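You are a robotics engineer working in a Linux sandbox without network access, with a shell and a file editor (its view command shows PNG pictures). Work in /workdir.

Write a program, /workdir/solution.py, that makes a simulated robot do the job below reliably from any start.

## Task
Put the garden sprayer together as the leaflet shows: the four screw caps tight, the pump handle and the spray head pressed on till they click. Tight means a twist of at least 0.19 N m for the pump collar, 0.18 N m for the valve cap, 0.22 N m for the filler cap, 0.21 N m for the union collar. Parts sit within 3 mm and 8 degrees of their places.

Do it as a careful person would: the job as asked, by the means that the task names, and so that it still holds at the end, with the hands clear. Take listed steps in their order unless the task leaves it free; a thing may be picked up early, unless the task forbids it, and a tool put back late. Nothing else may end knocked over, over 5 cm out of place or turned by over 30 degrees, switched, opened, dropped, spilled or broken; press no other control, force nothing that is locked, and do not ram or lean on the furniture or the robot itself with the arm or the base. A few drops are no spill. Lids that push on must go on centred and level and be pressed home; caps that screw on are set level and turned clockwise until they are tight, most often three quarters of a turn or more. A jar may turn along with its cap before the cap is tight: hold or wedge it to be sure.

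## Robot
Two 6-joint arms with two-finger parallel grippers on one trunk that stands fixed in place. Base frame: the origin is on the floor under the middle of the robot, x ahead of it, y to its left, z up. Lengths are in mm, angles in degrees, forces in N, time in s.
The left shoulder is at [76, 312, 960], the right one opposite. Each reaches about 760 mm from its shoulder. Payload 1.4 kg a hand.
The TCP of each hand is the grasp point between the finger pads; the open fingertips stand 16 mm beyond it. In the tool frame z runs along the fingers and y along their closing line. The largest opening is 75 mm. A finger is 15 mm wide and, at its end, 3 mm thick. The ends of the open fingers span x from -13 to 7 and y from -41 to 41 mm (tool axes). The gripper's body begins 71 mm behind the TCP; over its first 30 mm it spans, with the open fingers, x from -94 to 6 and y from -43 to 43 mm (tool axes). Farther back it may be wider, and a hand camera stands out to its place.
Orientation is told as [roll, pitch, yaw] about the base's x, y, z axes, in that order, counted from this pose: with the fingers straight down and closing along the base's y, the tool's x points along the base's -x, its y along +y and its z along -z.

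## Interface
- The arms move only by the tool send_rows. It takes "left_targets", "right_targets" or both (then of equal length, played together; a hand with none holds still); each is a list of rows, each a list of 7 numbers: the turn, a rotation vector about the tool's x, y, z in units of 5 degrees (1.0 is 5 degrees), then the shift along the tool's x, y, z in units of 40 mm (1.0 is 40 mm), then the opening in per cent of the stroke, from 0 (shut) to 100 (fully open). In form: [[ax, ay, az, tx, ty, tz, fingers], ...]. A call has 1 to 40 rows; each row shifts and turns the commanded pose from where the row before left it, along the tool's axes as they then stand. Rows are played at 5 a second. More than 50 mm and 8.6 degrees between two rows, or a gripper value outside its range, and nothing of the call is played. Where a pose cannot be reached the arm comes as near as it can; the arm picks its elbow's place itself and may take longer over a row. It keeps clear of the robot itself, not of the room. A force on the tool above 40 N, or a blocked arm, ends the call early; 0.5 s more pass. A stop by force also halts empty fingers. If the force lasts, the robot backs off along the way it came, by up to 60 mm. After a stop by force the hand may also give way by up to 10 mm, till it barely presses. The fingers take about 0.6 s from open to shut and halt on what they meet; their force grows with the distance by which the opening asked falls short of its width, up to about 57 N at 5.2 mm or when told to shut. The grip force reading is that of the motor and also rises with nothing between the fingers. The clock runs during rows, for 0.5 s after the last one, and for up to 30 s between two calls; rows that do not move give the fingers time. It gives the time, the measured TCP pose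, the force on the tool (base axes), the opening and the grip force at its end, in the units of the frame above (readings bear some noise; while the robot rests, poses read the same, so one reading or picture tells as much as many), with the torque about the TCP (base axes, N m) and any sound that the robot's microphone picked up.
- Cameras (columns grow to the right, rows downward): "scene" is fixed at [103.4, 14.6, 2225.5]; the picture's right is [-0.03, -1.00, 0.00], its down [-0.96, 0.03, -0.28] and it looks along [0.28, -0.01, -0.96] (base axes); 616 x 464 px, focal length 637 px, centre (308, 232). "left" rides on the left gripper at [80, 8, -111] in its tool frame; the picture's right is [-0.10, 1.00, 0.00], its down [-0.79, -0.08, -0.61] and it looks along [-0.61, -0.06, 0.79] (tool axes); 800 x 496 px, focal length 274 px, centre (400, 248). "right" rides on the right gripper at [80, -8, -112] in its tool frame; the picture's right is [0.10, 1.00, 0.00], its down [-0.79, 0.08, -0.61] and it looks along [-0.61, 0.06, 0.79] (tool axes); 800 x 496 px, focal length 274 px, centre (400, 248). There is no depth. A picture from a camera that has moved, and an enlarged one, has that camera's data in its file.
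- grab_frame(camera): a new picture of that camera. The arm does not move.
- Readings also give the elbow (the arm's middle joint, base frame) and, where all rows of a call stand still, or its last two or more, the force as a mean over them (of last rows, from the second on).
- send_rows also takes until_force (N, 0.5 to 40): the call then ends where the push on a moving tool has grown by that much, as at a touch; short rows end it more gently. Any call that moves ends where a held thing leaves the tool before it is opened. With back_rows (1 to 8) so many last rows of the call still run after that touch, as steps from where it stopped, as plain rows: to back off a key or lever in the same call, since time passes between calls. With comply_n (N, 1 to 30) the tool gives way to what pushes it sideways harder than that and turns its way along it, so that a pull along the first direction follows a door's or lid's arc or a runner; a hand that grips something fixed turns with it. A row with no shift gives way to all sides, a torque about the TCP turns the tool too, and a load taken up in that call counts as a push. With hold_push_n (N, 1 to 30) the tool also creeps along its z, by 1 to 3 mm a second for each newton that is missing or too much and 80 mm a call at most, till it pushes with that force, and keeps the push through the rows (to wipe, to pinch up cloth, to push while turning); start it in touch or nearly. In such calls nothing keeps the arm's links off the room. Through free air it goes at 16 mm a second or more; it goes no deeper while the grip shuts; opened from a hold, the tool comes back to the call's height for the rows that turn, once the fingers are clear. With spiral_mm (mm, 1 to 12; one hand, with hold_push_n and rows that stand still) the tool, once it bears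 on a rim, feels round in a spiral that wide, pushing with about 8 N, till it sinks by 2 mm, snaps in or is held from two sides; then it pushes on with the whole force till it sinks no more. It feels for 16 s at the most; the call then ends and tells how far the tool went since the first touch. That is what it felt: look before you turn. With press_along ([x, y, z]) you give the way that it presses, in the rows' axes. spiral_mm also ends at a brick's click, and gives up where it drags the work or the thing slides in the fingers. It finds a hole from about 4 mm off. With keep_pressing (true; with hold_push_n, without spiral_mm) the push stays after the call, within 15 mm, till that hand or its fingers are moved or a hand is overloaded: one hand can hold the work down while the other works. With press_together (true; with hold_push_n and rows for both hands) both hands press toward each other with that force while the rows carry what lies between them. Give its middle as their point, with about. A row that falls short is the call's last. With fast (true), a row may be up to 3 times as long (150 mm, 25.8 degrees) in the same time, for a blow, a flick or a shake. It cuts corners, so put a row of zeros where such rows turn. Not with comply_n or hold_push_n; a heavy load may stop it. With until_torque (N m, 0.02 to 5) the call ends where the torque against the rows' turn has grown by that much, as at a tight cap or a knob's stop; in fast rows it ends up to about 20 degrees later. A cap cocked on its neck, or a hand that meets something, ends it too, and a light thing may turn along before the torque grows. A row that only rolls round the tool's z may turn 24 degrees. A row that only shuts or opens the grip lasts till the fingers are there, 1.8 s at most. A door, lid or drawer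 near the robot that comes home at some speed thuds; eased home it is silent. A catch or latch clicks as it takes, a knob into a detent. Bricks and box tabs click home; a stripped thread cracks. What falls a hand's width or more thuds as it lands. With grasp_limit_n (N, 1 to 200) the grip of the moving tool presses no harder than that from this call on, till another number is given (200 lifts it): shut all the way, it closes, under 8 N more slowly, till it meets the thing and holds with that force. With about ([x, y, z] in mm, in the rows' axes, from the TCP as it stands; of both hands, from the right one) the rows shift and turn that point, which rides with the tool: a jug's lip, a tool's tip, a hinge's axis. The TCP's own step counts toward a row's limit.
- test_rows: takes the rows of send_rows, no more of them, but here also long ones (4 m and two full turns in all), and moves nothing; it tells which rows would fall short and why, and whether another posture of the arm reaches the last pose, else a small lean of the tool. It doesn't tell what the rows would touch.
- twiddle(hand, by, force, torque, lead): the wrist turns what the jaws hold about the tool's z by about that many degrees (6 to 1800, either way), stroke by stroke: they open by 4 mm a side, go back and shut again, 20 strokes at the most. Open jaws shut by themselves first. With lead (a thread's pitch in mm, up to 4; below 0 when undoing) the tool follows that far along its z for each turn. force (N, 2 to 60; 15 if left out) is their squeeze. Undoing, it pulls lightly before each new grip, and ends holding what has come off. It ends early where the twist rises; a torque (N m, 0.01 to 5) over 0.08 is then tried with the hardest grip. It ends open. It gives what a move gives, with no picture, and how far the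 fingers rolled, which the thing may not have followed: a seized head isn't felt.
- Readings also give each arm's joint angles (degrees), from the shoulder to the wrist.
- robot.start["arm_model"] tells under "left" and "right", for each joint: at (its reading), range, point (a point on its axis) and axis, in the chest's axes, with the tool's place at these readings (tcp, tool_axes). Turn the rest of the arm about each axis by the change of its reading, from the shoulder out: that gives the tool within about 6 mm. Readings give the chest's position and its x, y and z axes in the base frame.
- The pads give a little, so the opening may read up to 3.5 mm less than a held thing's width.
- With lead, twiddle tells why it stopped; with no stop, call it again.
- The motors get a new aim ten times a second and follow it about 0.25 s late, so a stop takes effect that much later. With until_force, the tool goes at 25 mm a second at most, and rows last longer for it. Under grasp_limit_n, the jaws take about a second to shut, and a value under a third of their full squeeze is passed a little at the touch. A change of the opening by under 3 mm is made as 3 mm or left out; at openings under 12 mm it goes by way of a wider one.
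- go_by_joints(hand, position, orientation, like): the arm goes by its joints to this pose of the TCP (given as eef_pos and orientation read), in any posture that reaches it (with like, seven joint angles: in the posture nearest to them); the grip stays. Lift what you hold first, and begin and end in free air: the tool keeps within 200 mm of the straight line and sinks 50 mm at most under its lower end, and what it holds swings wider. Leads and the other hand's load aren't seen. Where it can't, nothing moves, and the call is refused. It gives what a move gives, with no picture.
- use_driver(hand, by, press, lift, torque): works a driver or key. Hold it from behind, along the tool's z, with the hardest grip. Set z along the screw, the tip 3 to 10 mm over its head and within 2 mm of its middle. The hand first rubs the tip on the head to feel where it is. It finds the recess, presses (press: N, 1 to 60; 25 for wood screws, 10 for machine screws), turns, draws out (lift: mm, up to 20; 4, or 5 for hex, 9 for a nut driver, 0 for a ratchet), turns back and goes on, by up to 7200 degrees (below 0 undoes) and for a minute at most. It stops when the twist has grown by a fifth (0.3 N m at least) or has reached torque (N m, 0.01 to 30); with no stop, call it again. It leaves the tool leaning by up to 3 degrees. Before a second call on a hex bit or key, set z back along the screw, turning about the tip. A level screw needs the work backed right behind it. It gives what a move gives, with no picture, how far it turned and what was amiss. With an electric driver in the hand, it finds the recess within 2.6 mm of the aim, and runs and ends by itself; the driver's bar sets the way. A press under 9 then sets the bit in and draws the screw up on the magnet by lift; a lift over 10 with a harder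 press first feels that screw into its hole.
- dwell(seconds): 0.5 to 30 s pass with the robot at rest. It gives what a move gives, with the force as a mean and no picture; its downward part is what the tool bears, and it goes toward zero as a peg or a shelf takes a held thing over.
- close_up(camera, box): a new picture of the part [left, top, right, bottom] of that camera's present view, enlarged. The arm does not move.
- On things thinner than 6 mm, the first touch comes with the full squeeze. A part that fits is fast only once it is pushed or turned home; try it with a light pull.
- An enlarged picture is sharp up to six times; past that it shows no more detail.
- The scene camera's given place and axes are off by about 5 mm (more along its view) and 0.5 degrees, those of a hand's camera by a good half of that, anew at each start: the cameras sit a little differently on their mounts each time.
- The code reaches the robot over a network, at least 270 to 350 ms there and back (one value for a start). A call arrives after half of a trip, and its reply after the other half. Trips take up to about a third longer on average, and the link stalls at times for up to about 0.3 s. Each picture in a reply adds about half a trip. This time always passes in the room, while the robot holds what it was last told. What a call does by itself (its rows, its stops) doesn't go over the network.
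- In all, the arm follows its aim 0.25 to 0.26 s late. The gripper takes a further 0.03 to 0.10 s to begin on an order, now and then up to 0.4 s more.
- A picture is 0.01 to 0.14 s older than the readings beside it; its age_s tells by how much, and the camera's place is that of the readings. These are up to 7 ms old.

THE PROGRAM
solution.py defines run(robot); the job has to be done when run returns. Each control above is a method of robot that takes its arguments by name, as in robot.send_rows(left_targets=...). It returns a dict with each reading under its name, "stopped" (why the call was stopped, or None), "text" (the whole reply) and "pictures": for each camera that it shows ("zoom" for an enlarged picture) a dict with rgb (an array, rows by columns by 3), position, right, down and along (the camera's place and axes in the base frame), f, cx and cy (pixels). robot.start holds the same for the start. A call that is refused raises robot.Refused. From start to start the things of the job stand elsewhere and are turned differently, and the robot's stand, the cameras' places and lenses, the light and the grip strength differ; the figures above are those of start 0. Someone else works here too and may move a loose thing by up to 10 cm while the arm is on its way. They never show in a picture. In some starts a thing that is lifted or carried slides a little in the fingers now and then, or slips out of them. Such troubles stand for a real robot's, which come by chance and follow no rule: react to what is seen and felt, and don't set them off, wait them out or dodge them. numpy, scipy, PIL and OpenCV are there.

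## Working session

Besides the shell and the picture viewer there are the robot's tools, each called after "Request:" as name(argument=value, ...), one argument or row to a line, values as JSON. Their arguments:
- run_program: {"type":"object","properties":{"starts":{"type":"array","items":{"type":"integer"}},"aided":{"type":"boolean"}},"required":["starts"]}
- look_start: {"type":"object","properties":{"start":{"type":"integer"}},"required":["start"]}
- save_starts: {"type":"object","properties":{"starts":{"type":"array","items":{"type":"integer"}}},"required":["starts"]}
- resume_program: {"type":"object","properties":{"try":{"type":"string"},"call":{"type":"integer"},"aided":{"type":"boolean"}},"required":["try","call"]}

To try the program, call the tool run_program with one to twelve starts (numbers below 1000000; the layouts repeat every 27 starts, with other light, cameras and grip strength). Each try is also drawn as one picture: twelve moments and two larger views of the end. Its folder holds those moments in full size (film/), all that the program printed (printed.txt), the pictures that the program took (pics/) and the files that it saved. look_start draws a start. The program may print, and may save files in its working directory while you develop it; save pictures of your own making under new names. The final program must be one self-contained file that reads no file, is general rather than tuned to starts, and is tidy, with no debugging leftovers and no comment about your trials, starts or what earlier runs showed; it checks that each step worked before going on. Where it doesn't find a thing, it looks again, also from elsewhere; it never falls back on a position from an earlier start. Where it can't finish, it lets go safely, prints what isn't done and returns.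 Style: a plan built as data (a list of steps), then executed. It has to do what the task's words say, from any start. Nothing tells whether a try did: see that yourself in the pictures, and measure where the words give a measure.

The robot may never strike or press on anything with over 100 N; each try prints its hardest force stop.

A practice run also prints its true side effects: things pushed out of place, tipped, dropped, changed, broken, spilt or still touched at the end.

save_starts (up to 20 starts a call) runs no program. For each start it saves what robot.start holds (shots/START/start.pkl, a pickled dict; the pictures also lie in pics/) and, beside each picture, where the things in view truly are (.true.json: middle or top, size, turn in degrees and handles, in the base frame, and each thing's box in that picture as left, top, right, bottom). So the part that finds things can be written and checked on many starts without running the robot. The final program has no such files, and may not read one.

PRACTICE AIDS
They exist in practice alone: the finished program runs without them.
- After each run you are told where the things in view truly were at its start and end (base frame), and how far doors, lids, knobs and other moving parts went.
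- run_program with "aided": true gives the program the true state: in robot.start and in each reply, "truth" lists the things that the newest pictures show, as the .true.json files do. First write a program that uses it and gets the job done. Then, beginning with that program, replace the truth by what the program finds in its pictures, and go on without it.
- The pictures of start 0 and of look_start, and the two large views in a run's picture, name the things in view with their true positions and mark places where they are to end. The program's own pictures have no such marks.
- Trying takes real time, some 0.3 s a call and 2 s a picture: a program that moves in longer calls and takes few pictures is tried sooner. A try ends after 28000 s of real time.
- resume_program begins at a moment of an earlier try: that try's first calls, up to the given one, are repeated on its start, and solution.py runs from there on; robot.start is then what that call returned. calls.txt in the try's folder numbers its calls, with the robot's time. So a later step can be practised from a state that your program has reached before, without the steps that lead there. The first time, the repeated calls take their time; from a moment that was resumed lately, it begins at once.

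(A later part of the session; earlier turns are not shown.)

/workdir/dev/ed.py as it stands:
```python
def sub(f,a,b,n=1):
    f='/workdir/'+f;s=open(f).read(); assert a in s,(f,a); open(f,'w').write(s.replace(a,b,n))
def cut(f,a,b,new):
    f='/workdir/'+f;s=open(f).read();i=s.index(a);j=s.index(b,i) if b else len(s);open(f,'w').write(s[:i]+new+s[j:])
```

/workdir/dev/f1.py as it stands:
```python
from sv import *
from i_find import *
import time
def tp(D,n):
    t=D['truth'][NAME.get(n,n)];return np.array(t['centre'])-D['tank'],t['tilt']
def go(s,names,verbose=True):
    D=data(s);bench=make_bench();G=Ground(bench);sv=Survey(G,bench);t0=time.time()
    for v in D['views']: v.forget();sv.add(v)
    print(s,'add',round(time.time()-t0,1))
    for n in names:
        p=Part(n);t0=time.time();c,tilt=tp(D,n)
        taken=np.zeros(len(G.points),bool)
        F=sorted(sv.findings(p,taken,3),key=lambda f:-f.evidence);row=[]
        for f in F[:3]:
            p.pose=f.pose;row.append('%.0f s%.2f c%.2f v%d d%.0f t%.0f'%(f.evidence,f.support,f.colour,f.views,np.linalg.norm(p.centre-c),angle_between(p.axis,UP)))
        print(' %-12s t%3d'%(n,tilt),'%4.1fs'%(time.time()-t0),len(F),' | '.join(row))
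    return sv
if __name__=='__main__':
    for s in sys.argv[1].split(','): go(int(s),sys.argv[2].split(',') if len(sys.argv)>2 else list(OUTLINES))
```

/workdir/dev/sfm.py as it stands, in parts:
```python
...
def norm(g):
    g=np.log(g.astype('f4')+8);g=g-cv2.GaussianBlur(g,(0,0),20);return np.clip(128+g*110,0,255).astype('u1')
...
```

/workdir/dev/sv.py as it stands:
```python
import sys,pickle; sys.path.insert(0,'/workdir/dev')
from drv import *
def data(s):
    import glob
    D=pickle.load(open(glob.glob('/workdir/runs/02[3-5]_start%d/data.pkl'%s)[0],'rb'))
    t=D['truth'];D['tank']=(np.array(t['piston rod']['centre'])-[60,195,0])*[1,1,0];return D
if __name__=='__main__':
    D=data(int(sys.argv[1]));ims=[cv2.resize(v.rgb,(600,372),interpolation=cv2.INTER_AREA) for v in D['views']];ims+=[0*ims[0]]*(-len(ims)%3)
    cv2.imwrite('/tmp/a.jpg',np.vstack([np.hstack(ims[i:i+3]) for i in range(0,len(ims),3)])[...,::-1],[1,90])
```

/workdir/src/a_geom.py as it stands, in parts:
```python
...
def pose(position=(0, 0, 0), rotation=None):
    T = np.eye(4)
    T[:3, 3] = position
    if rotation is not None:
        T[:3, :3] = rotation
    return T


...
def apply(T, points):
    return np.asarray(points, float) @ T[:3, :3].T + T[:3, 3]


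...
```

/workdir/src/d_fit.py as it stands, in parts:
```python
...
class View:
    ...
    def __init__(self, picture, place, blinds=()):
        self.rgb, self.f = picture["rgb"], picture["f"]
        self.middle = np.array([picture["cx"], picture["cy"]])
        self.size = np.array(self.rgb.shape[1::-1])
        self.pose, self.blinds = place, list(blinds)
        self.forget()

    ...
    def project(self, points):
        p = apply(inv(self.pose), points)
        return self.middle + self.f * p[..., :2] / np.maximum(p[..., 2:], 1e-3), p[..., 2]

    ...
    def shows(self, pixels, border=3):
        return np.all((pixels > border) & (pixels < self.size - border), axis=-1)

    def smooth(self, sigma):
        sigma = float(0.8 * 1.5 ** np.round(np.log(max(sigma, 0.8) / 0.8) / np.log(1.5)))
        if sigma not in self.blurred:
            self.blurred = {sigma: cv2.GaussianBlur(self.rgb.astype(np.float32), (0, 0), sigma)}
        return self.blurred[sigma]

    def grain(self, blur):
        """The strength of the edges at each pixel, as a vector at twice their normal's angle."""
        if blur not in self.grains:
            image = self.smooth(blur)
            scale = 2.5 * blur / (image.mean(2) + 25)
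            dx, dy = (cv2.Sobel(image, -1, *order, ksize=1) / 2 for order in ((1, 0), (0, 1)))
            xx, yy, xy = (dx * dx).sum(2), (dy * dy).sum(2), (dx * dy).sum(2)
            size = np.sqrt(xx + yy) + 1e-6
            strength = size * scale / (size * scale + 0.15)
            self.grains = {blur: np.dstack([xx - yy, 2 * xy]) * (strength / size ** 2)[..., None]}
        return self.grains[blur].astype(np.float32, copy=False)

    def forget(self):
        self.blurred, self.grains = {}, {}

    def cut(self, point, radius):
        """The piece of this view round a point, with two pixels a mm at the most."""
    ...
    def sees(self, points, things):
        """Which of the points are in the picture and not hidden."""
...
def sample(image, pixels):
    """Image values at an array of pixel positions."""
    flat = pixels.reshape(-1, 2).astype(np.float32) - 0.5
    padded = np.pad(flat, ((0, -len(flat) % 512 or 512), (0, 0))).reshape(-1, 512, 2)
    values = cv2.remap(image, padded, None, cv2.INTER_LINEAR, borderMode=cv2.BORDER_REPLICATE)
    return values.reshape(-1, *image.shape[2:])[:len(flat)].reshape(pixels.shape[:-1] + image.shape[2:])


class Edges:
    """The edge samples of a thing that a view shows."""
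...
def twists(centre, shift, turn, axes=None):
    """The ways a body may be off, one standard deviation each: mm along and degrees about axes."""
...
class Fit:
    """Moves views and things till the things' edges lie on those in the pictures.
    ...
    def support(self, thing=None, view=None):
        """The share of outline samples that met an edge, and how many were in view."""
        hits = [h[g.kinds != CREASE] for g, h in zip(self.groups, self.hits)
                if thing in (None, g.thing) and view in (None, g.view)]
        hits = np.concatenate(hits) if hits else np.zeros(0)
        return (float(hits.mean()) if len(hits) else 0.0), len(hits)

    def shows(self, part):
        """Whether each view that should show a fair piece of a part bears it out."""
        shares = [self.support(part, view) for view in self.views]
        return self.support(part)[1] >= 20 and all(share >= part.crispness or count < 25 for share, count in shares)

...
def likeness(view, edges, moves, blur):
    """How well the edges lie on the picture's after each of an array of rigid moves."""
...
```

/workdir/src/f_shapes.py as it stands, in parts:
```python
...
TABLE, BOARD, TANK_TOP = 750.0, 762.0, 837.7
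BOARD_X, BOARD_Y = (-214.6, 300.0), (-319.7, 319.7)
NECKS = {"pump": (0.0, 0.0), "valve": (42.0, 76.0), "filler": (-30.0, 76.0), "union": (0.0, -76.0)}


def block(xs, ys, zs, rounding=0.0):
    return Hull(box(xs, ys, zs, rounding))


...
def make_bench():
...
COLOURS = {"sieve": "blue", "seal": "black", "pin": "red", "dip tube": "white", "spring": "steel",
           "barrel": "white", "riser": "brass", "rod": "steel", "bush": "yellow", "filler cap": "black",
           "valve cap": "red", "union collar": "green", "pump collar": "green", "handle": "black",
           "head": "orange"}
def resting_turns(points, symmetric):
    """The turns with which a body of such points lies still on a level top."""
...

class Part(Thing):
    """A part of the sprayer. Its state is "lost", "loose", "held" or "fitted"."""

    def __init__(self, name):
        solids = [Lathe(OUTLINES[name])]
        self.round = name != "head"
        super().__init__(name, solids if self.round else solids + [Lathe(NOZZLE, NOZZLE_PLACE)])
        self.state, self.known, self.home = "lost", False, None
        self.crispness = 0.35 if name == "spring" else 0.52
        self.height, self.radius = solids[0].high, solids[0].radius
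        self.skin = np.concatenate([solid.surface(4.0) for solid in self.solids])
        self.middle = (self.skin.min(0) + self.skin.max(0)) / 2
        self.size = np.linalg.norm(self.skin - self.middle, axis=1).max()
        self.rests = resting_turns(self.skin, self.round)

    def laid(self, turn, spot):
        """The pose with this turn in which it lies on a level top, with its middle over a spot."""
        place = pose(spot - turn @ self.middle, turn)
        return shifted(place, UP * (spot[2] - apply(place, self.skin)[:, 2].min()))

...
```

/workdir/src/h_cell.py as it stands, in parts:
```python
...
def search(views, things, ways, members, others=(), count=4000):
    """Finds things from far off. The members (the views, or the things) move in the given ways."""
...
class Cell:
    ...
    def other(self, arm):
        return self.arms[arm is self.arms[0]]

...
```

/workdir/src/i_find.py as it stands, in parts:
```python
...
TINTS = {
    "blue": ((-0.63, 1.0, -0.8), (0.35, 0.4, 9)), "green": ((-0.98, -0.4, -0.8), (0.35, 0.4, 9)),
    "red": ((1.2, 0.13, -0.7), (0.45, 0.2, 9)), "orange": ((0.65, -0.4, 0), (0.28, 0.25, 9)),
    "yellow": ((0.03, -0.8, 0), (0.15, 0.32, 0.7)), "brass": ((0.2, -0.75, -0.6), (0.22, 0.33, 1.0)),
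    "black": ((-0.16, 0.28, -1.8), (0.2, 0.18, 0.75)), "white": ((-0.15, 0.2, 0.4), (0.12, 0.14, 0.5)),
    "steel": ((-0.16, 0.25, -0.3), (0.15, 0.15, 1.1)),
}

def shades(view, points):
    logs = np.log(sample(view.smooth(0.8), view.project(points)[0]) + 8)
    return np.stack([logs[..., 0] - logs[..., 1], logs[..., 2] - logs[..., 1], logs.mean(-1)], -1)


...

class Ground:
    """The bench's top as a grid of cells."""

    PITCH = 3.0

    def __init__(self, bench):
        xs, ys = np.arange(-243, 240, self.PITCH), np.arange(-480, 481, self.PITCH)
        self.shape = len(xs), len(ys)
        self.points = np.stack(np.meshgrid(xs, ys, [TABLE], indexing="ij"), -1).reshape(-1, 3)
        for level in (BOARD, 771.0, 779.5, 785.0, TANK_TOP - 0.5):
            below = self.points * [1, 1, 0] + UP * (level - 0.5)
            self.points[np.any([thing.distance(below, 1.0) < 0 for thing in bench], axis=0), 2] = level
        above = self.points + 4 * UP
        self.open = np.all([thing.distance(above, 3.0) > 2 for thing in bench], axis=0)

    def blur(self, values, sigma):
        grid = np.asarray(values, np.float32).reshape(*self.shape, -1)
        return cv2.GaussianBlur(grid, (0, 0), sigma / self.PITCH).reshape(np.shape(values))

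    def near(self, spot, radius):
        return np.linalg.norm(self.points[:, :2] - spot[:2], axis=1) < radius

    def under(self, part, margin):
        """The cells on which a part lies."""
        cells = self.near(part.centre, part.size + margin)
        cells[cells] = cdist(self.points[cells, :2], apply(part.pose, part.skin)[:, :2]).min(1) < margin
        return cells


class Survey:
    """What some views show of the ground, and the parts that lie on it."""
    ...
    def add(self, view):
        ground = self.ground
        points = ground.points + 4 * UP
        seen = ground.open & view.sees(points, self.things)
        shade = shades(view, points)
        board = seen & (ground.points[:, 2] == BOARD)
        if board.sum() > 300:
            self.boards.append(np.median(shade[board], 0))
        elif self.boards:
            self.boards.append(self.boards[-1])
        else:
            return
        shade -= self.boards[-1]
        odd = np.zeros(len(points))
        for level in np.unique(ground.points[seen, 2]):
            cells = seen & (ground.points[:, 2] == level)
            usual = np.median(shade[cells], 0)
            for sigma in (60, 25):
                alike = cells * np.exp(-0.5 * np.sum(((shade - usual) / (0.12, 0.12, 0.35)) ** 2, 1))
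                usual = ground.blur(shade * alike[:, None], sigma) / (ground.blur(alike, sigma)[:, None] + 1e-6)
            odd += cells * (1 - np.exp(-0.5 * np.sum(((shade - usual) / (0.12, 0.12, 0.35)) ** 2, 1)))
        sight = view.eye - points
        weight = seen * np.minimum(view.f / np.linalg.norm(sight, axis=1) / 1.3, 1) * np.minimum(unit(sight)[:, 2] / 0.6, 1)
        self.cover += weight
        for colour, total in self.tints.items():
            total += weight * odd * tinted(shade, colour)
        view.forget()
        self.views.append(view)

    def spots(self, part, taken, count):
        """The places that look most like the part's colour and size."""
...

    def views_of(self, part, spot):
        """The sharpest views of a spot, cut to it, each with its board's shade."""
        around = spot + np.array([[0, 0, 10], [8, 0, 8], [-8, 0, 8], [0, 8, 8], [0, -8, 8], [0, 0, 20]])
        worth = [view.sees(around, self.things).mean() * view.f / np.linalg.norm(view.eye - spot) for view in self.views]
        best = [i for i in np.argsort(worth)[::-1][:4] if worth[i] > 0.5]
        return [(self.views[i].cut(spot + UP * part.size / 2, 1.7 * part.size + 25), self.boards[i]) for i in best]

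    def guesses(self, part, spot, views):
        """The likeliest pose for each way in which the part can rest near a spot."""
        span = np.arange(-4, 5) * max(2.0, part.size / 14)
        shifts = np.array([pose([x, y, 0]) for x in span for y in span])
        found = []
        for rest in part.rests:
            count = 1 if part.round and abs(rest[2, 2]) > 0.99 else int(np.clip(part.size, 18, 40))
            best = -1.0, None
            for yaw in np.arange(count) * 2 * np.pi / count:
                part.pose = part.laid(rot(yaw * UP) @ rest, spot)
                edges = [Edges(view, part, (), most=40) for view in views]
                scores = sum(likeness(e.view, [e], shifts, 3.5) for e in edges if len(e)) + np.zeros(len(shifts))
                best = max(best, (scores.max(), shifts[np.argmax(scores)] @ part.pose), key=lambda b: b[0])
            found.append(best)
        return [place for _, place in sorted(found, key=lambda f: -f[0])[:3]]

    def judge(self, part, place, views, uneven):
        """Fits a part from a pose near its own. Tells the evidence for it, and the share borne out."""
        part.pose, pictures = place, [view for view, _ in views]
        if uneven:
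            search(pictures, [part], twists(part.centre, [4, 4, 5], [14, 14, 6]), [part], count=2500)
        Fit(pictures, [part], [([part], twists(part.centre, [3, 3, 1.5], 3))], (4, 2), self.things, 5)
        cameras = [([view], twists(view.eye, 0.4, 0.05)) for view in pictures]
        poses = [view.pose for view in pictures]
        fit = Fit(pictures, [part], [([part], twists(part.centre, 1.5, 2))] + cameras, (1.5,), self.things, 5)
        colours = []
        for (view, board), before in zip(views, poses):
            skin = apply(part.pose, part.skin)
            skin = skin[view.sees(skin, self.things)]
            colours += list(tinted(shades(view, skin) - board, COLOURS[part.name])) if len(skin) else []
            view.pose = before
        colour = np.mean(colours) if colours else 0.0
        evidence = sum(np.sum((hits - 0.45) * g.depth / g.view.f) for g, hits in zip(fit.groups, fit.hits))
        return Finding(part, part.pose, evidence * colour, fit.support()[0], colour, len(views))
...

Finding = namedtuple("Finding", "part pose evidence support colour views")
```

View /tmp/a.png

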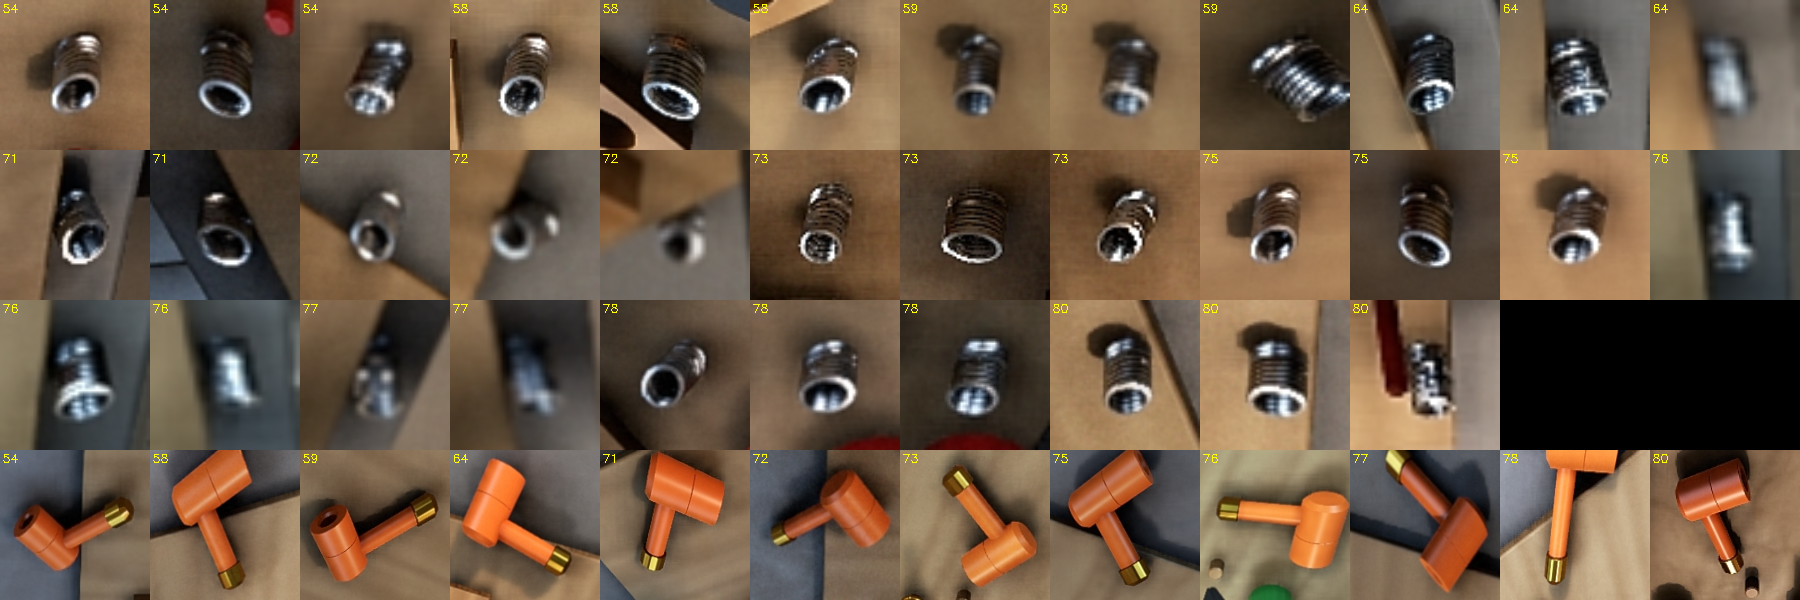

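```bash
cd /workdir/dev; python - <<'E'
from ed import *
sub('src/d_fit.py','self.pose, self.blinds = place, list(blinds)\n','self.pose, self.blinds, self.heed = place, list(blinds), 1.0\n')
sub('src/d_fit.py','strength = size * scale / (size * scale + 0.15)','strength = self.heed * size * scale / (size * scale + 0.15)')
sub('src/f_shapes.py','"rod": "steel"','"rod": "grey"')
sub('src/f_shapes.py','''def block(xs''','''STANDS = {"rod": (60.0, 195.0, BOARD), "barrel": (60.0, 265.0, BOARD), "dip tube": (60.0, -190.0, BOARD)}


def block(xs''')
sub('src/f_shapes.py','(0.0, -76.0)}\n\n\nSTANDS','(0.0, -76.0)}\nSTANDS')
sub('src/i_find.py','((0.65, -0.4, 0), (0.28, 0.25, 9))','((0.6, -0.33, 0), (0.24, 0.28, 9))')
sub('src/i_find.py','"steel": ((-0.16, 0.25, -0.3), (0.15, 0.15, 1.1)),','"grey": ((-0.13, 0.21, -0.35), (0.12, 0.12, 0.5)), "steel": ((-0.13, 0.2, -0.3), (0.16, 0.18, 1.1)),')
cut('src/i_find.py','def shades(view','class Ground','''def shades(colours):
    logs = np.log(colours + 8)
    return np.stack([logs[..., 0] - logs[..., 1], logs[..., 2] - logs[..., 1], logs.mean(-1)], -1)


def tinted(shade, colour):
    middle, spread = TINTS[colour]
    return np.minimum(1.5 * np.exp(-0.5 * np.sum(((shade - middle) / spread) ** 2, -1)), 1).astype(np.float32)


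def glitter(view):
    """How far each pixel lies among edges of all directions, as on bright wire."""
    corners = cv2.cornerMinEigenVal(np.log(view.smooth(0.8).mean(2) + 25), 9)
    return corners / (corners + 0.004)


''')
sub('src/i_find.py','''        shade = shades(view, points)
''','''        pixels = view.project(points)[0]
        shade = shades(sample(view.smooth(0.8), pixels))
''')
sub('src/i_find.py','''            total += weight * odd * tinted(shade, colour)
''','''            cue = sample(glitter(view), view.project(points + 4 * UP)[0]) if colour == "steel" else odd
            total += weight * cue * tinted(shade, colour)
''')
cut('src/i_find.py','    def views_of(','Finding = ','''    def views_of(self, part, spot):
        """The sharpest views of a spot, cut to it; they heed the edges beside the part's colour."""
        around = spot + np.array([[0, 0, 10], [8, 0, 8], [-8, 0, 8], [0, 8, 8], [0, -8, 8], [0, 0, 20]])
        worth = [view.sees(around, self.things).mean() * view.f / np.linalg.norm(view.eye - spot) for view in self.views]
        views = []
        for i in [i for i in np.argsort(worth)[::-1][:4] if worth[i] > 0.5]:
            view = self.views[i].cut(spot + UP * part.size / 2, 1.7 * part.size + 25)
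            view.tint = tinted(shades(view.smooth(0.8)) - self.boards[i], COLOURS[part.name])
            view.heed = 0.15 + cv2.blur(cv2.dilate(cv2.blur(view.tint, (3, 3)), np.ones((9, 9))), (5, 5))
            views.append(view)
        return views

    def guesses(self, part, spot, views, uneven):
        """The likeliest poses, unlike each other, in which the part can rest near a spot."""
        span = np.arange(-4, 5) * max(2.0, part.size / 11)
        shifts = np.array([pose([x, y, 0]) for x in span for y in span])
        levels = np.unique(self.ground.points[self.ground.near(spot, 12), 2])
        found = []
        for rest in part.rests:
            level = part.round and abs(rest[2, 2]) > 0.99
            count = 1 if level else int(np.clip(part.size, 18, 40))
            turns = [rot(yaw * UP) @ rest for yaw in np.arange(count) * 2 * np.pi / count]
            if level and uneven:
                turns += [rot(0.5 * np.array([np.cos(a), np.sin(a), 0])) @ rest for a in np.arange(8) * np.pi / 4]
            for turn, height in ((turn, height) for turn in turns for height in levels[:2]):
                part.pose = part.laid(turn, np.array([*spot[:2], height]))
                edges = [Edges(view, part, (), most=40) for view in views]
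                scores = sum(likeness(e.view, [e], shifts, 3.5) for e in edges if len(e)) + np.zeros(len(shifts))
                found.append((scores.max(), shifts[np.argmax(scores)] @ part.pose))
        kept, used = [], 2 if part.round else slice(3)
        for _, place in sorted(found, key=lambda f: -f[0]):
            if len(kept) < 4 and all(np.linalg.norm(place[:3, used] - other[:3, used]) > 0.6 for other in kept):
                kept.append(place)
        return kept

    def judge(self, part, place, views, rough):
        """Fits a part from a pose near its own, and weighs what the views show of it."""
        part.pose, eyes = place, [view.pose for view in views]
        search(views, [part], twists(part.centre, [3, 3, 4], [12, 12, 6] if rough else [3, 3, 5]), [part], count=1200)
        Fit(views, [part], [([part], twists(part.centre, 2, 3))], (3, 2), self.things, 5)
        cameras = [([view], twists(view.eye, 0.4, 0.05)) for view in views]
        fit = Fit(views, [part], [([part], twists(part.centre, 1.5, 2))] + cameras, (1.5,), self.things, 5)
        skin, colours = apply(part.pose, part.skin), [np.zeros(1)]
        for view, before in zip(views, eyes):
            colours.append(sample(view.tint, view.project(skin)[0])[view.sees(skin, self.things)])
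            view.pose = before
        colour = float(np.concatenate(colours).mean())
        evidence = sum(np.sum((hits - part.crispness + 0.1) * g.depth / g.view.f) for g, hits in zip(fit.groups, fit.hits))
        return Finding(part, part.pose, evidence * colour, fit.support()[0], colour, len(views))

    def findings(self, part, taken, count):
        findings = []
        if part.name in STANDS:
            stand = np.array(STANDS[part.name])
            views = self.views_of(part, stand + 40 * UP)
            findings += [self.judge(part, pose(stand), views, False)] if views else []
        for spot in self.spots(part, taken, count):
            if any(finding.sure for finding in findings):
                break
            views = self.views_of(part, spot)
            uneven = np.ptp(self.ground.points[self.ground.near(spot, part.size + 4), 2]) > 1
            for place in self.guesses(part, spot, views[:3], uneven) if views else ():
                findings.append(self.judge(part, place, views, uneven))
        return findings


''')
cut('src/i_find.py','Finding = ',None,'''class Finding(namedtuple("Finding", "part pose evidence support colour views")):
    @property
    def fair(self):
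        return self.support > self.part.crispness + 0.1 and self.colour > 0.35 and self.evidence > 0

    @property
    def sure(self):
        return self.support > self.part.crispness + 0.3 and self.colour > 0.5 and self.views > 1
''')
E
export OMP_NUM_THREADS=1; python f1.py 64,71 seal,'dip tube',spring,rod,head,barrel,riser > /tmp/o1 & python f1.py 59,77 seal,'dip tube',spring,rod,head,barrel,riser; wait; cat /tmp/o1
```

```text
59 add 2.0
 seal         t  0  1.7s 12 15 s0.89 c0.78 v2 d1 t179 | 15 s0.89 c0.78 v2 d1 t0 | -2 s0.24 c0.14 v2 d20 t62
 dip tube     t  0  0.3s 1 63 s0.87 c0.79 v4 d1 t1
 spring       t  0  1.7s 12 30 s0.34 c0.87 v4 d288 t98 | 28 s0.34 c0.87 v4 d288 t83 | 24 s0.40 c0.87 v4 d279 t85
 rod          t  0  0.4s 1 68 s0.88 c0.84 v4 d0 t0
 head         t 90  3.2s 4 74 s0.94 c0.69 v4 d0 t90 | -3 s0.47 c0.49 v4 d2 t90 | -17 s0.24 c0.39 v4 d24 t27
 barrel       t 86  1.4s 5 96 s0.84 c0.84 v4 d1 t85 | 95 s0.84 c0.84 v4 d1 t85 | -34 s0.13 c0.33 v4 d114 t6
 riser        t 96  3.0s 12 -1 s0.33 c0.22 v4 d19 t99 | -2 s0.40 c0.23 v3 d218 t94 | -5 s0.38 c0.26 v3 d228 t90
77 add 1.8
 seal         t  0  2.3s 12 17 s0.68 c0.54 v4 d94 t177 | 17 s0.68 c0.54 v4 d94 t3 | 15 s0.62 c0.60 v4 d8 t23
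 dip tube     t  0  2.7s 13 43 s0.81 c0.70 v4 d1 t0 | -1 s0.35 c0.71 v2 d474 t67 | -1 s0.31 c0.11 v4 d462 t85
 spring       t  0  1.7s 12 39 s0.55 c0.65 v3 d114 t161 | 25 s0.51 c0.66 v3 d122 t30 | 23 s0.40 c0.66 v3 d102 t80
 rod          t  0  3.9s 13 40 s0.78 c0.68 v4 d5 t0 | -4 s0.39 c0.09 v4 d224 t35 | -4 s0.39 c0.58 v4 d231 t88
 head         t120  6.2s 8 83 s0.79 c0.64 v4 d1 t121 | 75 s0.74 c0.63 v4 d1 t121 | -1 s0.30 c0.19 v4 d608 t41
 barrel       t  0  3.1s 13 83 s0.79 c0.74 v4 d1 t0 | -1 s0.39 c0.09 v1 d206 t87 | -3 s0.23 c0.18 v1 d225 t177
 riser        t 96  3.5s 12 2 s0.43 c0.23 v4 d12 t96 | -5 s0.32 c0.14 v4 d17 t92 | -5 s0.39 c0.16 v4 d8 t91
64 add 2.0
 seal         t 33  2.2s 12 -3 s0.33 c0.76 v3 d6 t153 | -6 s0.48 c0.71 v3 d0 t103 | -7 s0.49 c0.68 v4 d212 t1
 dip tube     t  0  0.3s 1 60 s0.93 c0.82 v4 d1 t0
 spring       t  0  1.1s 12 28 s0.37 c0.87 v3 d16 t102 | 28 s0.62 c0.75 v3 d6 t35 | 28 s0.42 c0.83 v3 d9 t95
 rod          t  0  3.3s 9 51 s0.79 c0.81 v4 d6 t0 | -9 s0.20 c0.29 v3 d551 t84 | -18 s0.11 c0.38 v3 d508 t92
 head         t 67  6.1s 8 -1 s0.41 c0.59 v4 d36 t43 | -6 s0.30 c0.31 v4 d27 t43 | -16 s0.24 c0.43 v4 d21 t28
 barrel       t  0  3.6s 9 154 s0.96 c0.90 v4 d1 t0 | 16 s0.54 c0.89 v4 d2 t180 | -19 s0.23 c0.47 v4 d45 t89
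 riser        t  0  2.2s 8 71 s0.92 c0.70 v3 d0 t0 | 7 s0.54 c0.60 v3 d1 t179 | -9 s0.30 c0.49 v3 d32 t106
71 add 1.9
 seal         t  0  1.8s 12 4 s0.64 c0.68 v2 d157 t1 | 0 s0.54 c0.68 v2 d157 t178 | -4 s0.38 c0.48 v2 d159 t100
 dip tube     t  0  0.3s 1 72 s0.84 c0.83 v4 d1 t0
 spring       t  0  1.0s 8 32 s0.74 c0.85 v2 d7 t109 | 28 s0.86 c0.71 v2 d1 t3 | 26 s0.83 c0.70 v2 d3 t167
 rod          t  0  0.4s 1 61 s0.83 c0.76 v4 d0 t0
 head         t 90  2.0s 4 55 s0.87 c0.73 v2 d1 t90 | 3 s0.53 c0.51 v2 d2 t90 | -7 s0.26 c0.59 v2 d2 t21
 barrel       t 85  1.5s 5 111 s0.86 c0.77 v4 d0 t85 | -15 s0.46 c0.76 v4 d6 t81 | -34 s0.13 c0.33 v4 d115 t6
 riser        t  0  3.2s 12 86 s0.80 c0.56 v4 d1 t0 | 0 s0.46 c0.32 v3 d285 t94 | -4 s0.34 c0.23 v3 d277 t87
```

```bash
cd /workdir/dev; cat > f4.py <<'E'
from f1 import *
rows=[]
for a in sys.argv[1:]:
    s,n=a.split(':');s=int(s)
    D=data(s);bench=make_bench();G=Ground(bench);sv=Survey(G,bench)
    for v in D['views']: v.forget();sv.add(v)
    p=Part(n);c,tilt=tp(D,n);taken=~G.near(c,60)
    spot=sv.spots(p,taken,1)[0];print(a,spot,c)
    F=sorted(sv.findings(p,taken,1),key=lambda f:-f.evidence);print([(round(f.evidence),round(f.support,2)) for f in F]);p.pose=F[0].pose
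    ims=[]
    for v in sv.views_of(p,spot):
        k=220/max(v.rgb.shape[:2]);im=cv2.resize(v.rgb,None,fx=k,fy=k)
        for q in Edges(v,p,(),3).pixels*k: im[min(int(q[1]),im.shape[0]-1),min(int(q[0]),im.shape[1]-1)]=(0,255,255)
        for x in (im,cv2.cvtColor(cv2.resize((v.tint*255).astype('u1'),im.shape[1::-1]),8)):
            t=np.zeros((220,220,3),'u1');t[:x.shape[0],:x.shape[1]]=x;ims.append(t)
    rows.append(np.hstack(ims+[0*ims[0]]*(8-len(ims))))
cv2.imwrite('/tmp/a.png',np.vstack(rows)[...,::-1])
E
python f4.py 59:riser 77:riser 64:seal 64:head 64:spring
```

```text
59:riser [  42.53 -373.6   750.  ] [  41. -373.  758.]
[(-1, 0.33), (-7, 0.19), (-7, 0.23), (-10, 0.27)]
77:riser [  57.47 -378.79  750.  ] [  55. -377.  758.]
[(2, 0.43), (-5, 0.32), (-5, 0.39), (-6, 0.29)]
64:seal [-224.1    72.28  750.  ] [-221.   64.  766.]
[(-3, 0.33), (-6, 0.48), (-7, 0.39), (-10, 0.38)]
64:head [  54.06 -335.14  750.  ] [  30. -329.  769.]
[(-8, 0.22), (-18, 0.15), (-28, 0.23), (-28, 0.2)]
64:spring [-223.87  228.52  750.  ] [-222.  232.  760.]
[(28, 0.37), (28, 0.62), (28, 0.42), (26, 0.63)]
```

View /tmp/a.png

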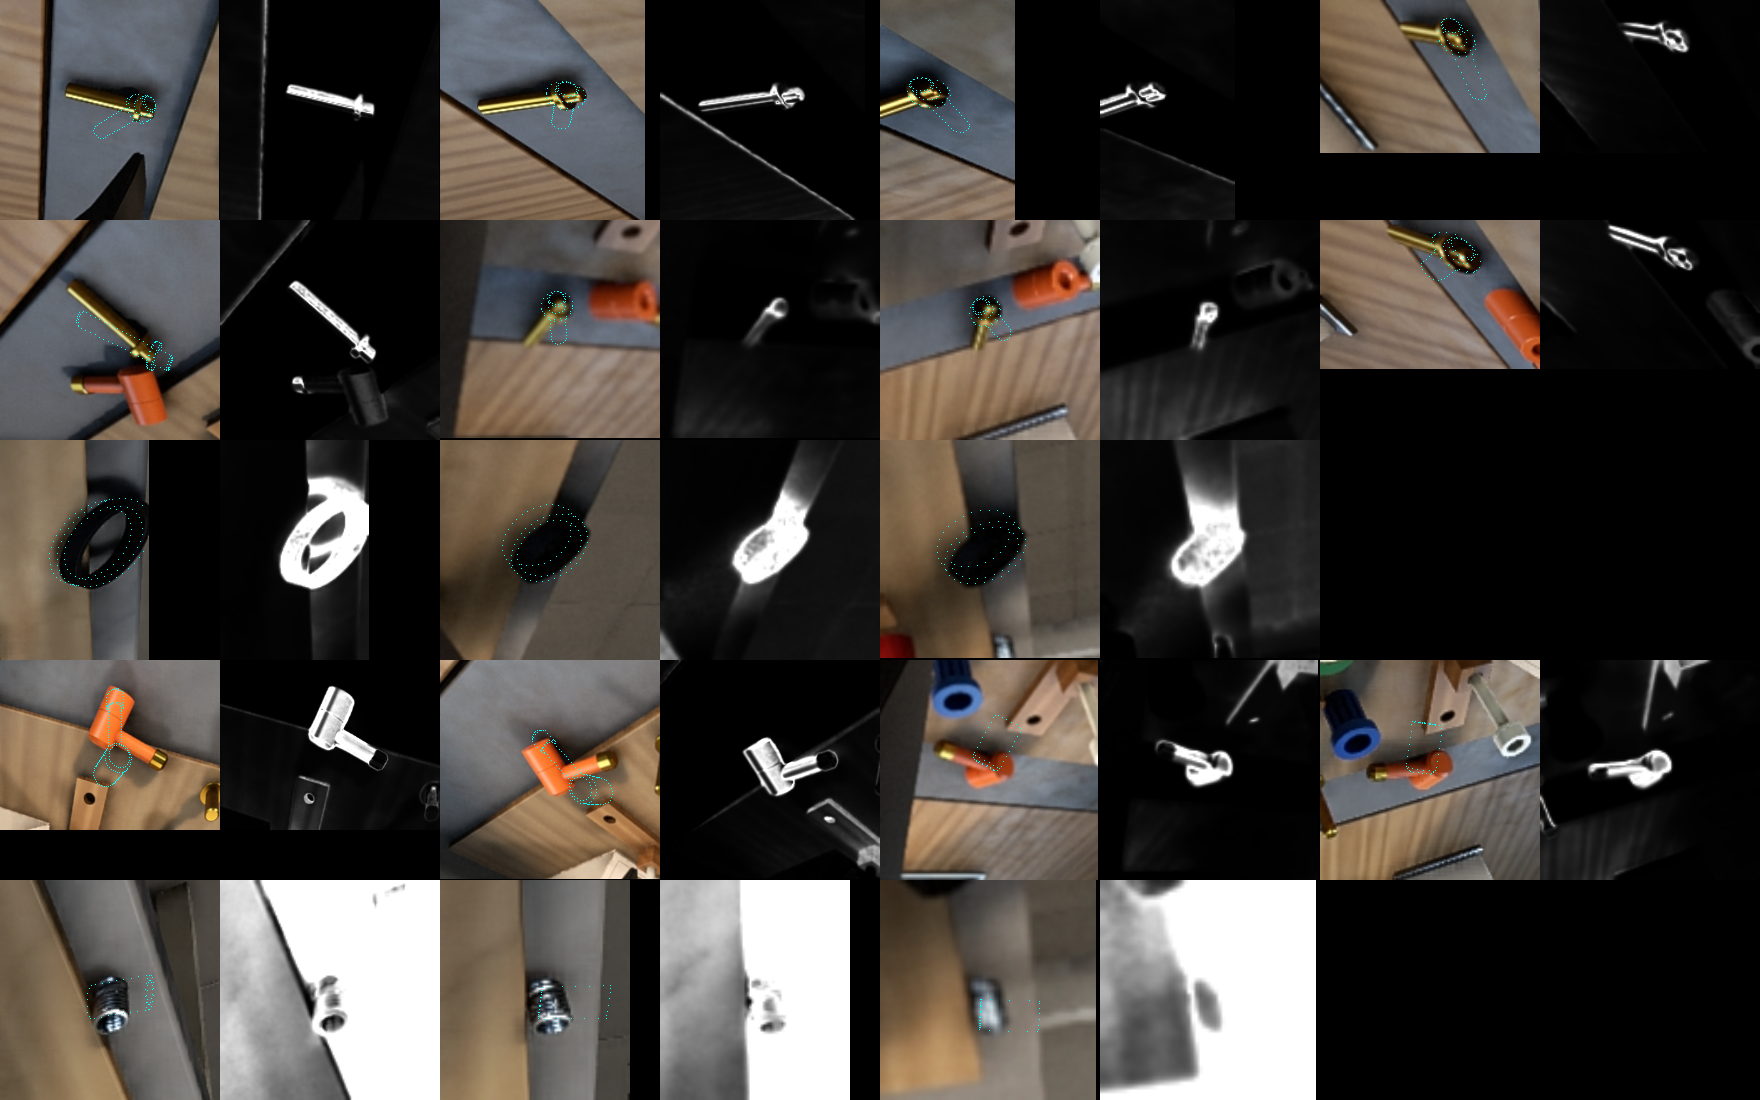

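```bash
cd /workdir/dev; python - <<'E'
from ed import *
sub('src/i_find.py','''def glitter(view):''','''def oddness(shade, usual):
    return 1 - np.exp(-0.5 * np.sum(((shade - usual) / (0.12, 0.12, 0.35)) ** 2, -1))


def glitter(view):''')
sub('src/i_find.py','''                alike = cells * np.exp(-0.5 * np.sum(((shade - usual) / (0.12, 0.12, 0.35)) ** 2, 1))''','''                alike = cells * (1 - oddness(shade, usual))''')
sub('src/i_find.py','''cells * (1 - np.exp(-0.5 * np.sum(((shade - usual) / (0.12, 0.12, 0.35)) ** 2, 1)))''','''cells * oddness(shade, usual)''')
cut('src/i_find.py','            view.tint = tinted(','    def judge(','''            shade = shades(view.smooth(0.8))
            view.tint = tinted(shade - self.boards[i], colour)
            if colour == "steel":
                view.tint = cv2.blur(view.tint, (7, 7)) * glitter(view) ** 2
            elif colour in ("white", "grey"):
                usual = cv2.medianBlur(cv2.resize(view.rgb, (48, 48), interpolation=cv2.INTER_AREA), 21)
                usual = shades(cv2.resize(usual, tuple(view.size)).astype(np.float32))
                view.tint *= np.sqrt(oddness(shade, usual))
            view.tint = cv2.blur(cv2.morphologyEx(view.tint, cv2.MORPH_CLOSE, np.ones((5, 5))), (3, 3))
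            view.heed = 0.15 + cv2.blur(cv2.dilate(view.tint, np.ones((9, 9))), (5, 5))
            views.append(view)
        return views

    def filling(self, part, spot, views, rest, uneven):
        """Poses near a way of resting at a spot in which the part lies best within its colour."""
        random, count = np.random.default_rng(0), 2500
        points = part.outposts - part.middle
        lean = uneven * 0.3 * random.normal(size=(count, 3)) * [1, 1, 0] * (random.random((count, 1)) < 0.7)
        turns = rot(lean) @ rot(np.outer(random.uniform(0, 2 * np.pi, count), UP)) @ rest
        middles = spot + (3 + part.size / 4) * random.normal(size=(count, 3)) * [1, 1, 0]
        middles[:, 2] = (random.choice(self.ground.points[self.ground.near(spot, part.size), 2], count)
                         - (turns[:, 2] @ points.T).min(1))
        for keep, jitter in ((120, 1.0), (40, 0.5), (40, 0.0)):
            placed = points @ np.swapaxes(turns, 1, 2) + middles[:, None]
            scores = sum(np.mean(np.where(view.shows(pixels), sample(view.tint, pixels), 0.4), 1)
                         for view in views for pixels in [view.project(placed)[0]])
            best = np.argsort(-scores)[:keep]
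            if jitter:
                best, noise = np.repeat(best, 1600 // keep), jitter * random.normal(size=(2, 1600 // keep * keep, 3))
                turns = rot(noise[0] * [0.07 * uneven, 0.07 * uneven, 0.1]) @ turns[best]
                middles = middles[best] + noise[1] * [2, 2, 1.5 * uneven]
        return [(scores[i] / len(views), pose(middles[i] - turns[i] @ part.middle, turns[i])) for i in best]

    def guesses(self, part, spot, views, uneven):
        """The likeliest poses, unlike each other, in which the part can rest near a spot."""
        def unlike(found, count, apart):
            kept, used = [], 2 if part.round else slice(3)
            for score, place in sorted(found, key=lambda f: -f[0]):
                if all(np.linalg.norm(place[:3, used] - other[:3, used]) > apart for _, other in kept):
                    kept.append((score, place))
            return kept[:count]

        span = np.arange(-2, 3) * 1.5
        shifts = np.array([pose([x, y, z]) for x in span for y in span for z in span[1:4]])
        found = []
        for rest in part.rests:
            for filled, place in unlike(self.filling(part, spot, views, rest, uneven), 4, 0.2):
                part.pose = place
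                edges = [Edges(view, part, (), 5, 60) for view in views]
                scores = sum(likeness(e.view, [e], shifts, 2.5) for e in edges if len(e)) + np.zeros(len(shifts))
                found.append((filled + 2 * scores.max() / len(views), shifts[np.argmax(scores)] @ place))
        return [place for _, place in unlike(found, 4, 0.3)]

''')
sub('src/i_find.py','''        views = []
        for i in [i''','''        views, colour = [], COLOURS[part.name]
        for i in [i''')
sub('src/i_find.py','''        search(views, [part], twists(part.centre, [3, 3, 4], [12, 12, 6] if rough else [3, 3, 5]), [part], count=1200)
        Fit(views, [part], [([part], twists(part.centre, 2, 3))], (3, 2), self.things, 5)
''','''        Fit(views, [part], [([part], twists(part.centre, 2, 6 if rough else 3))], (4, 2), self.things, 5)
''')
sub('src/i_find.py','''        skin, colours = apply(part.pose, part.skin), [np.zeros(1)]''','''        skin, colours = apply(part.pose, part.outposts), [np.zeros(1)]''')
sub('src/i_find.py','evidence * colour,','evidence * colour ** 2,')
sub('src/i_find.py','self.guesses(part, spot, views[:3], uneven)','self.guesses(part, spot, views, uneven)')
sub('src/f_shapes.py','''class Part(Thing):''','''def spread_out(points, count):
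    """Some of the points, far from each other."""
    chosen, far = [], np.full(len(points), np.inf)
    for _ in range(count):
        chosen.append(points[np.argmax(far)])
        far = np.minimum(far, np.linalg.norm(points - chosen[-1], axis=1))
    return np.array(chosen)


class Part(Thing):''')
sub('src/f_shapes.py','''        self.rests = resting_turns(self.skin, self.round)
''','''        self.rests, self.outposts = resting_turns(self.skin, self.round), spread_out(self.skin, 48)
''')
E
export OMP_NUM_THREADS=1; python f1.py 64,71 seal,'dip tube',spring,rod,head,barrel,riser > /tmp/o1 & python f1.py 59,77 seal,'dip tube',spring,rod,head,barrel,riser; wait; cat /tmp/o1
```

```text
59 add 2.0
 seal         t  0  0.9s 11 13 s0.89 c0.80 v2 d2 t179 | 11 s0.87 c0.78 v2 d1 t1 | 8 s0.82 c0.66 v2 d2 t100
 dip tube     t  0  0.1s 1 38 s0.87 c0.69 v4 d1 t1
 spring       t  0  0.4s 3 22 s0.67 c0.59 v4 d1 t0 | 21 s0.66 c0.59 v4 d1 t180 | 7 s0.42 c0.56 v4 d1 t89
 rod          t  0  0.1s 1 42 s0.87 c0.72 v4 d0 t0
 head         t 90  0.9s 4 60 s0.94 c0.74 v4 d0 t90 | -2 s0.52 c0.68 v4 d8 t152 | -8 s0.41 c0.62 v4 d3 t35
 barrel       t 86  1.4s 10 -1 s0.17 c0.16 v4 d773 t3 | -1 s0.14 c0.12 v4 d110 t4 | -2 s0.08 c0.17 v4 d771 t178
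 riser        t 96  1.1s 9 17 s0.74 c0.46 v4 d1 t96 | -1 s0.17 c0.14 v4 d53 t177 | -1 s0.01 c0.12 v4 d48 t1
77 add 1.7
 seal         t  0  1.0s 11 34 s0.85 c0.66 v4 d1 t180 | 34 s0.84 c0.65 v4 d1 t0 | 32 s0.86 c0.70 v4 d1 t179
 dip tube     t  0  0.1s 1 26 s0.83 c0.65 v4 d1 t0
 spring       t  0  0.8s 10 11 s0.52 c0.46 v3 d99 t22 | 10 s0.49 c0.51 v3 d110 t144 | 10 s0.50 c0.51 v3 d104 t27
 rod          t  0  0.1s 1 20 s0.82 c0.56 v4 d1 t0
 head         t120  1.8s 8 54 s0.74 c0.68 v4 d1 t121 | 52 s0.73 c0.68 v4 d1 t121 | 30 s0.66 c0.68 v4 d2 t109
 barrel       t  0  1.0s 12 39 s0.79 c0.59 v4 d1 t0 | -2 s0.47 c0.59 v4 d4 t179 | -4 s0.18 c0.45 v1 d207 t39
 riser        t 96  1.2s 10 12 s0.64 c0.43 v4 d2 t96 | -1 s0.30 c0.20 v4 d32 t2 | -3 s0.25 c0.21 v4 d28 t177
64 add 1.8
 seal         t 33  0.4s 4 38 s0.79 c0.87 v3 d2 t147 | 36 s0.82 c0.84 v3 d2 t33 | 4 s0.52 c0.87 v3 d2 t63
 dip tube     t  0  0.1s 1 38 s0.93 c0.72 v4 d1 t0
 spring       t  0  0.5s 10 12 s0.58 c0.58 v3 d9 t37 | 11 s0.57 c0.58 v3 d9 t141 | 10 s0.57 c0.49 v3 d12 t119
 rod          t  0  0.1s 1 32 s0.83 c0.69 v4 d1 t0
 head         t 67  1.0s 4 50 s0.82 c0.69 v4 d0 t68 | 16 s0.62 c0.66 v4 d4 t67 | -8 s0.33 c0.67 v4 d31 t37
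 barrel       t  0  0.6s 4 67 s0.96 c0.62 v4 d1 t0 | 8 s0.54 c0.62 v4 d2 t179 | -2 s0.14 c0.16 v4 d79 t1
 riser        t  0  0.8s 7 53 s0.92 c0.72 v3 d0 t0 | 7 s0.56 c0.68 v3 d1 t179 | -2 s0.34 c0.51 v3 d14 t36
71 add 1.7
 seal         t  0  0.9s 10 0 s0.59 c0.70 v2 d158 t180 | 0 s0.53 c0.72 v2 d157 t3 | -8 s0.26 c0.72 v2 d148 t93
 dip tube     t  0  0.1s 1 52 s0.83 c0.77 v4 d1 t0
 spring       t  0  0.5s 7 15 s0.87 c0.60 v2 d1 t178 | 15 s0.86 c0.59 v2 d1 t178 | 12 s0.72 c0.59 v2 d5 t31
 rod          t  0  0.1s 1 39 s0.83 c0.69 v4 d0 t0
 head         t 90  0.5s 4 44 s0.88 c0.75 v2 d1 t90 | 43 s0.87 c0.75 v2 d1 t90 | 1 s0.38 c0.66 v2 d3 t63
 barrel       t 85  1.3s 12 31 s0.66 c0.63 v4 d10 t86 | -0 s0.16 c0.07 v4 d840 t5 | -1 s0.11 c0.16 v3 d781 t4
 riser        t  0  0.7s 7 58 s0.83 c0.60 v4 d1 t0 | 7 s0.53 c0.58 v4 d1 t180 | -6 s0.25 c0.59 v3 d657 t126
```

```bash
cd /workdir/dev; python f4.py 59:barrel 71:barrel 75:barrel 77:spring 72:spring
```

```text
59:barrel [ 81.21 376.31 750.  ] [ 69. 367. 769.]
[(8, 0.55), (-1, 0.14), (-25, 0.1), (-26, 0.13)]
71:barrel [100.85 388.73 750.  ] [ 87. 373. 770.]
[(-2, 0.12), (-15, 0.37), (-18, 0.12), (-19, 0.05)]
75:barrel [108.91 374.9  750.  ] [ 92. 369. 770.]
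[(13, 0.65), (-1, 0.08), (-18, 0.16), (-18, 0.17)]
77:spring [-227.24   87.59  750.  ] [-222.   80.  760.]
[(6, 0.47), (5, 0.63)]
72:spring [ 55.96 329.66 750.  ] [ 54. 327. 761.]
[(22, 0.65), (20, 0.68), (16, 0.58), (16, 0.64)]
```

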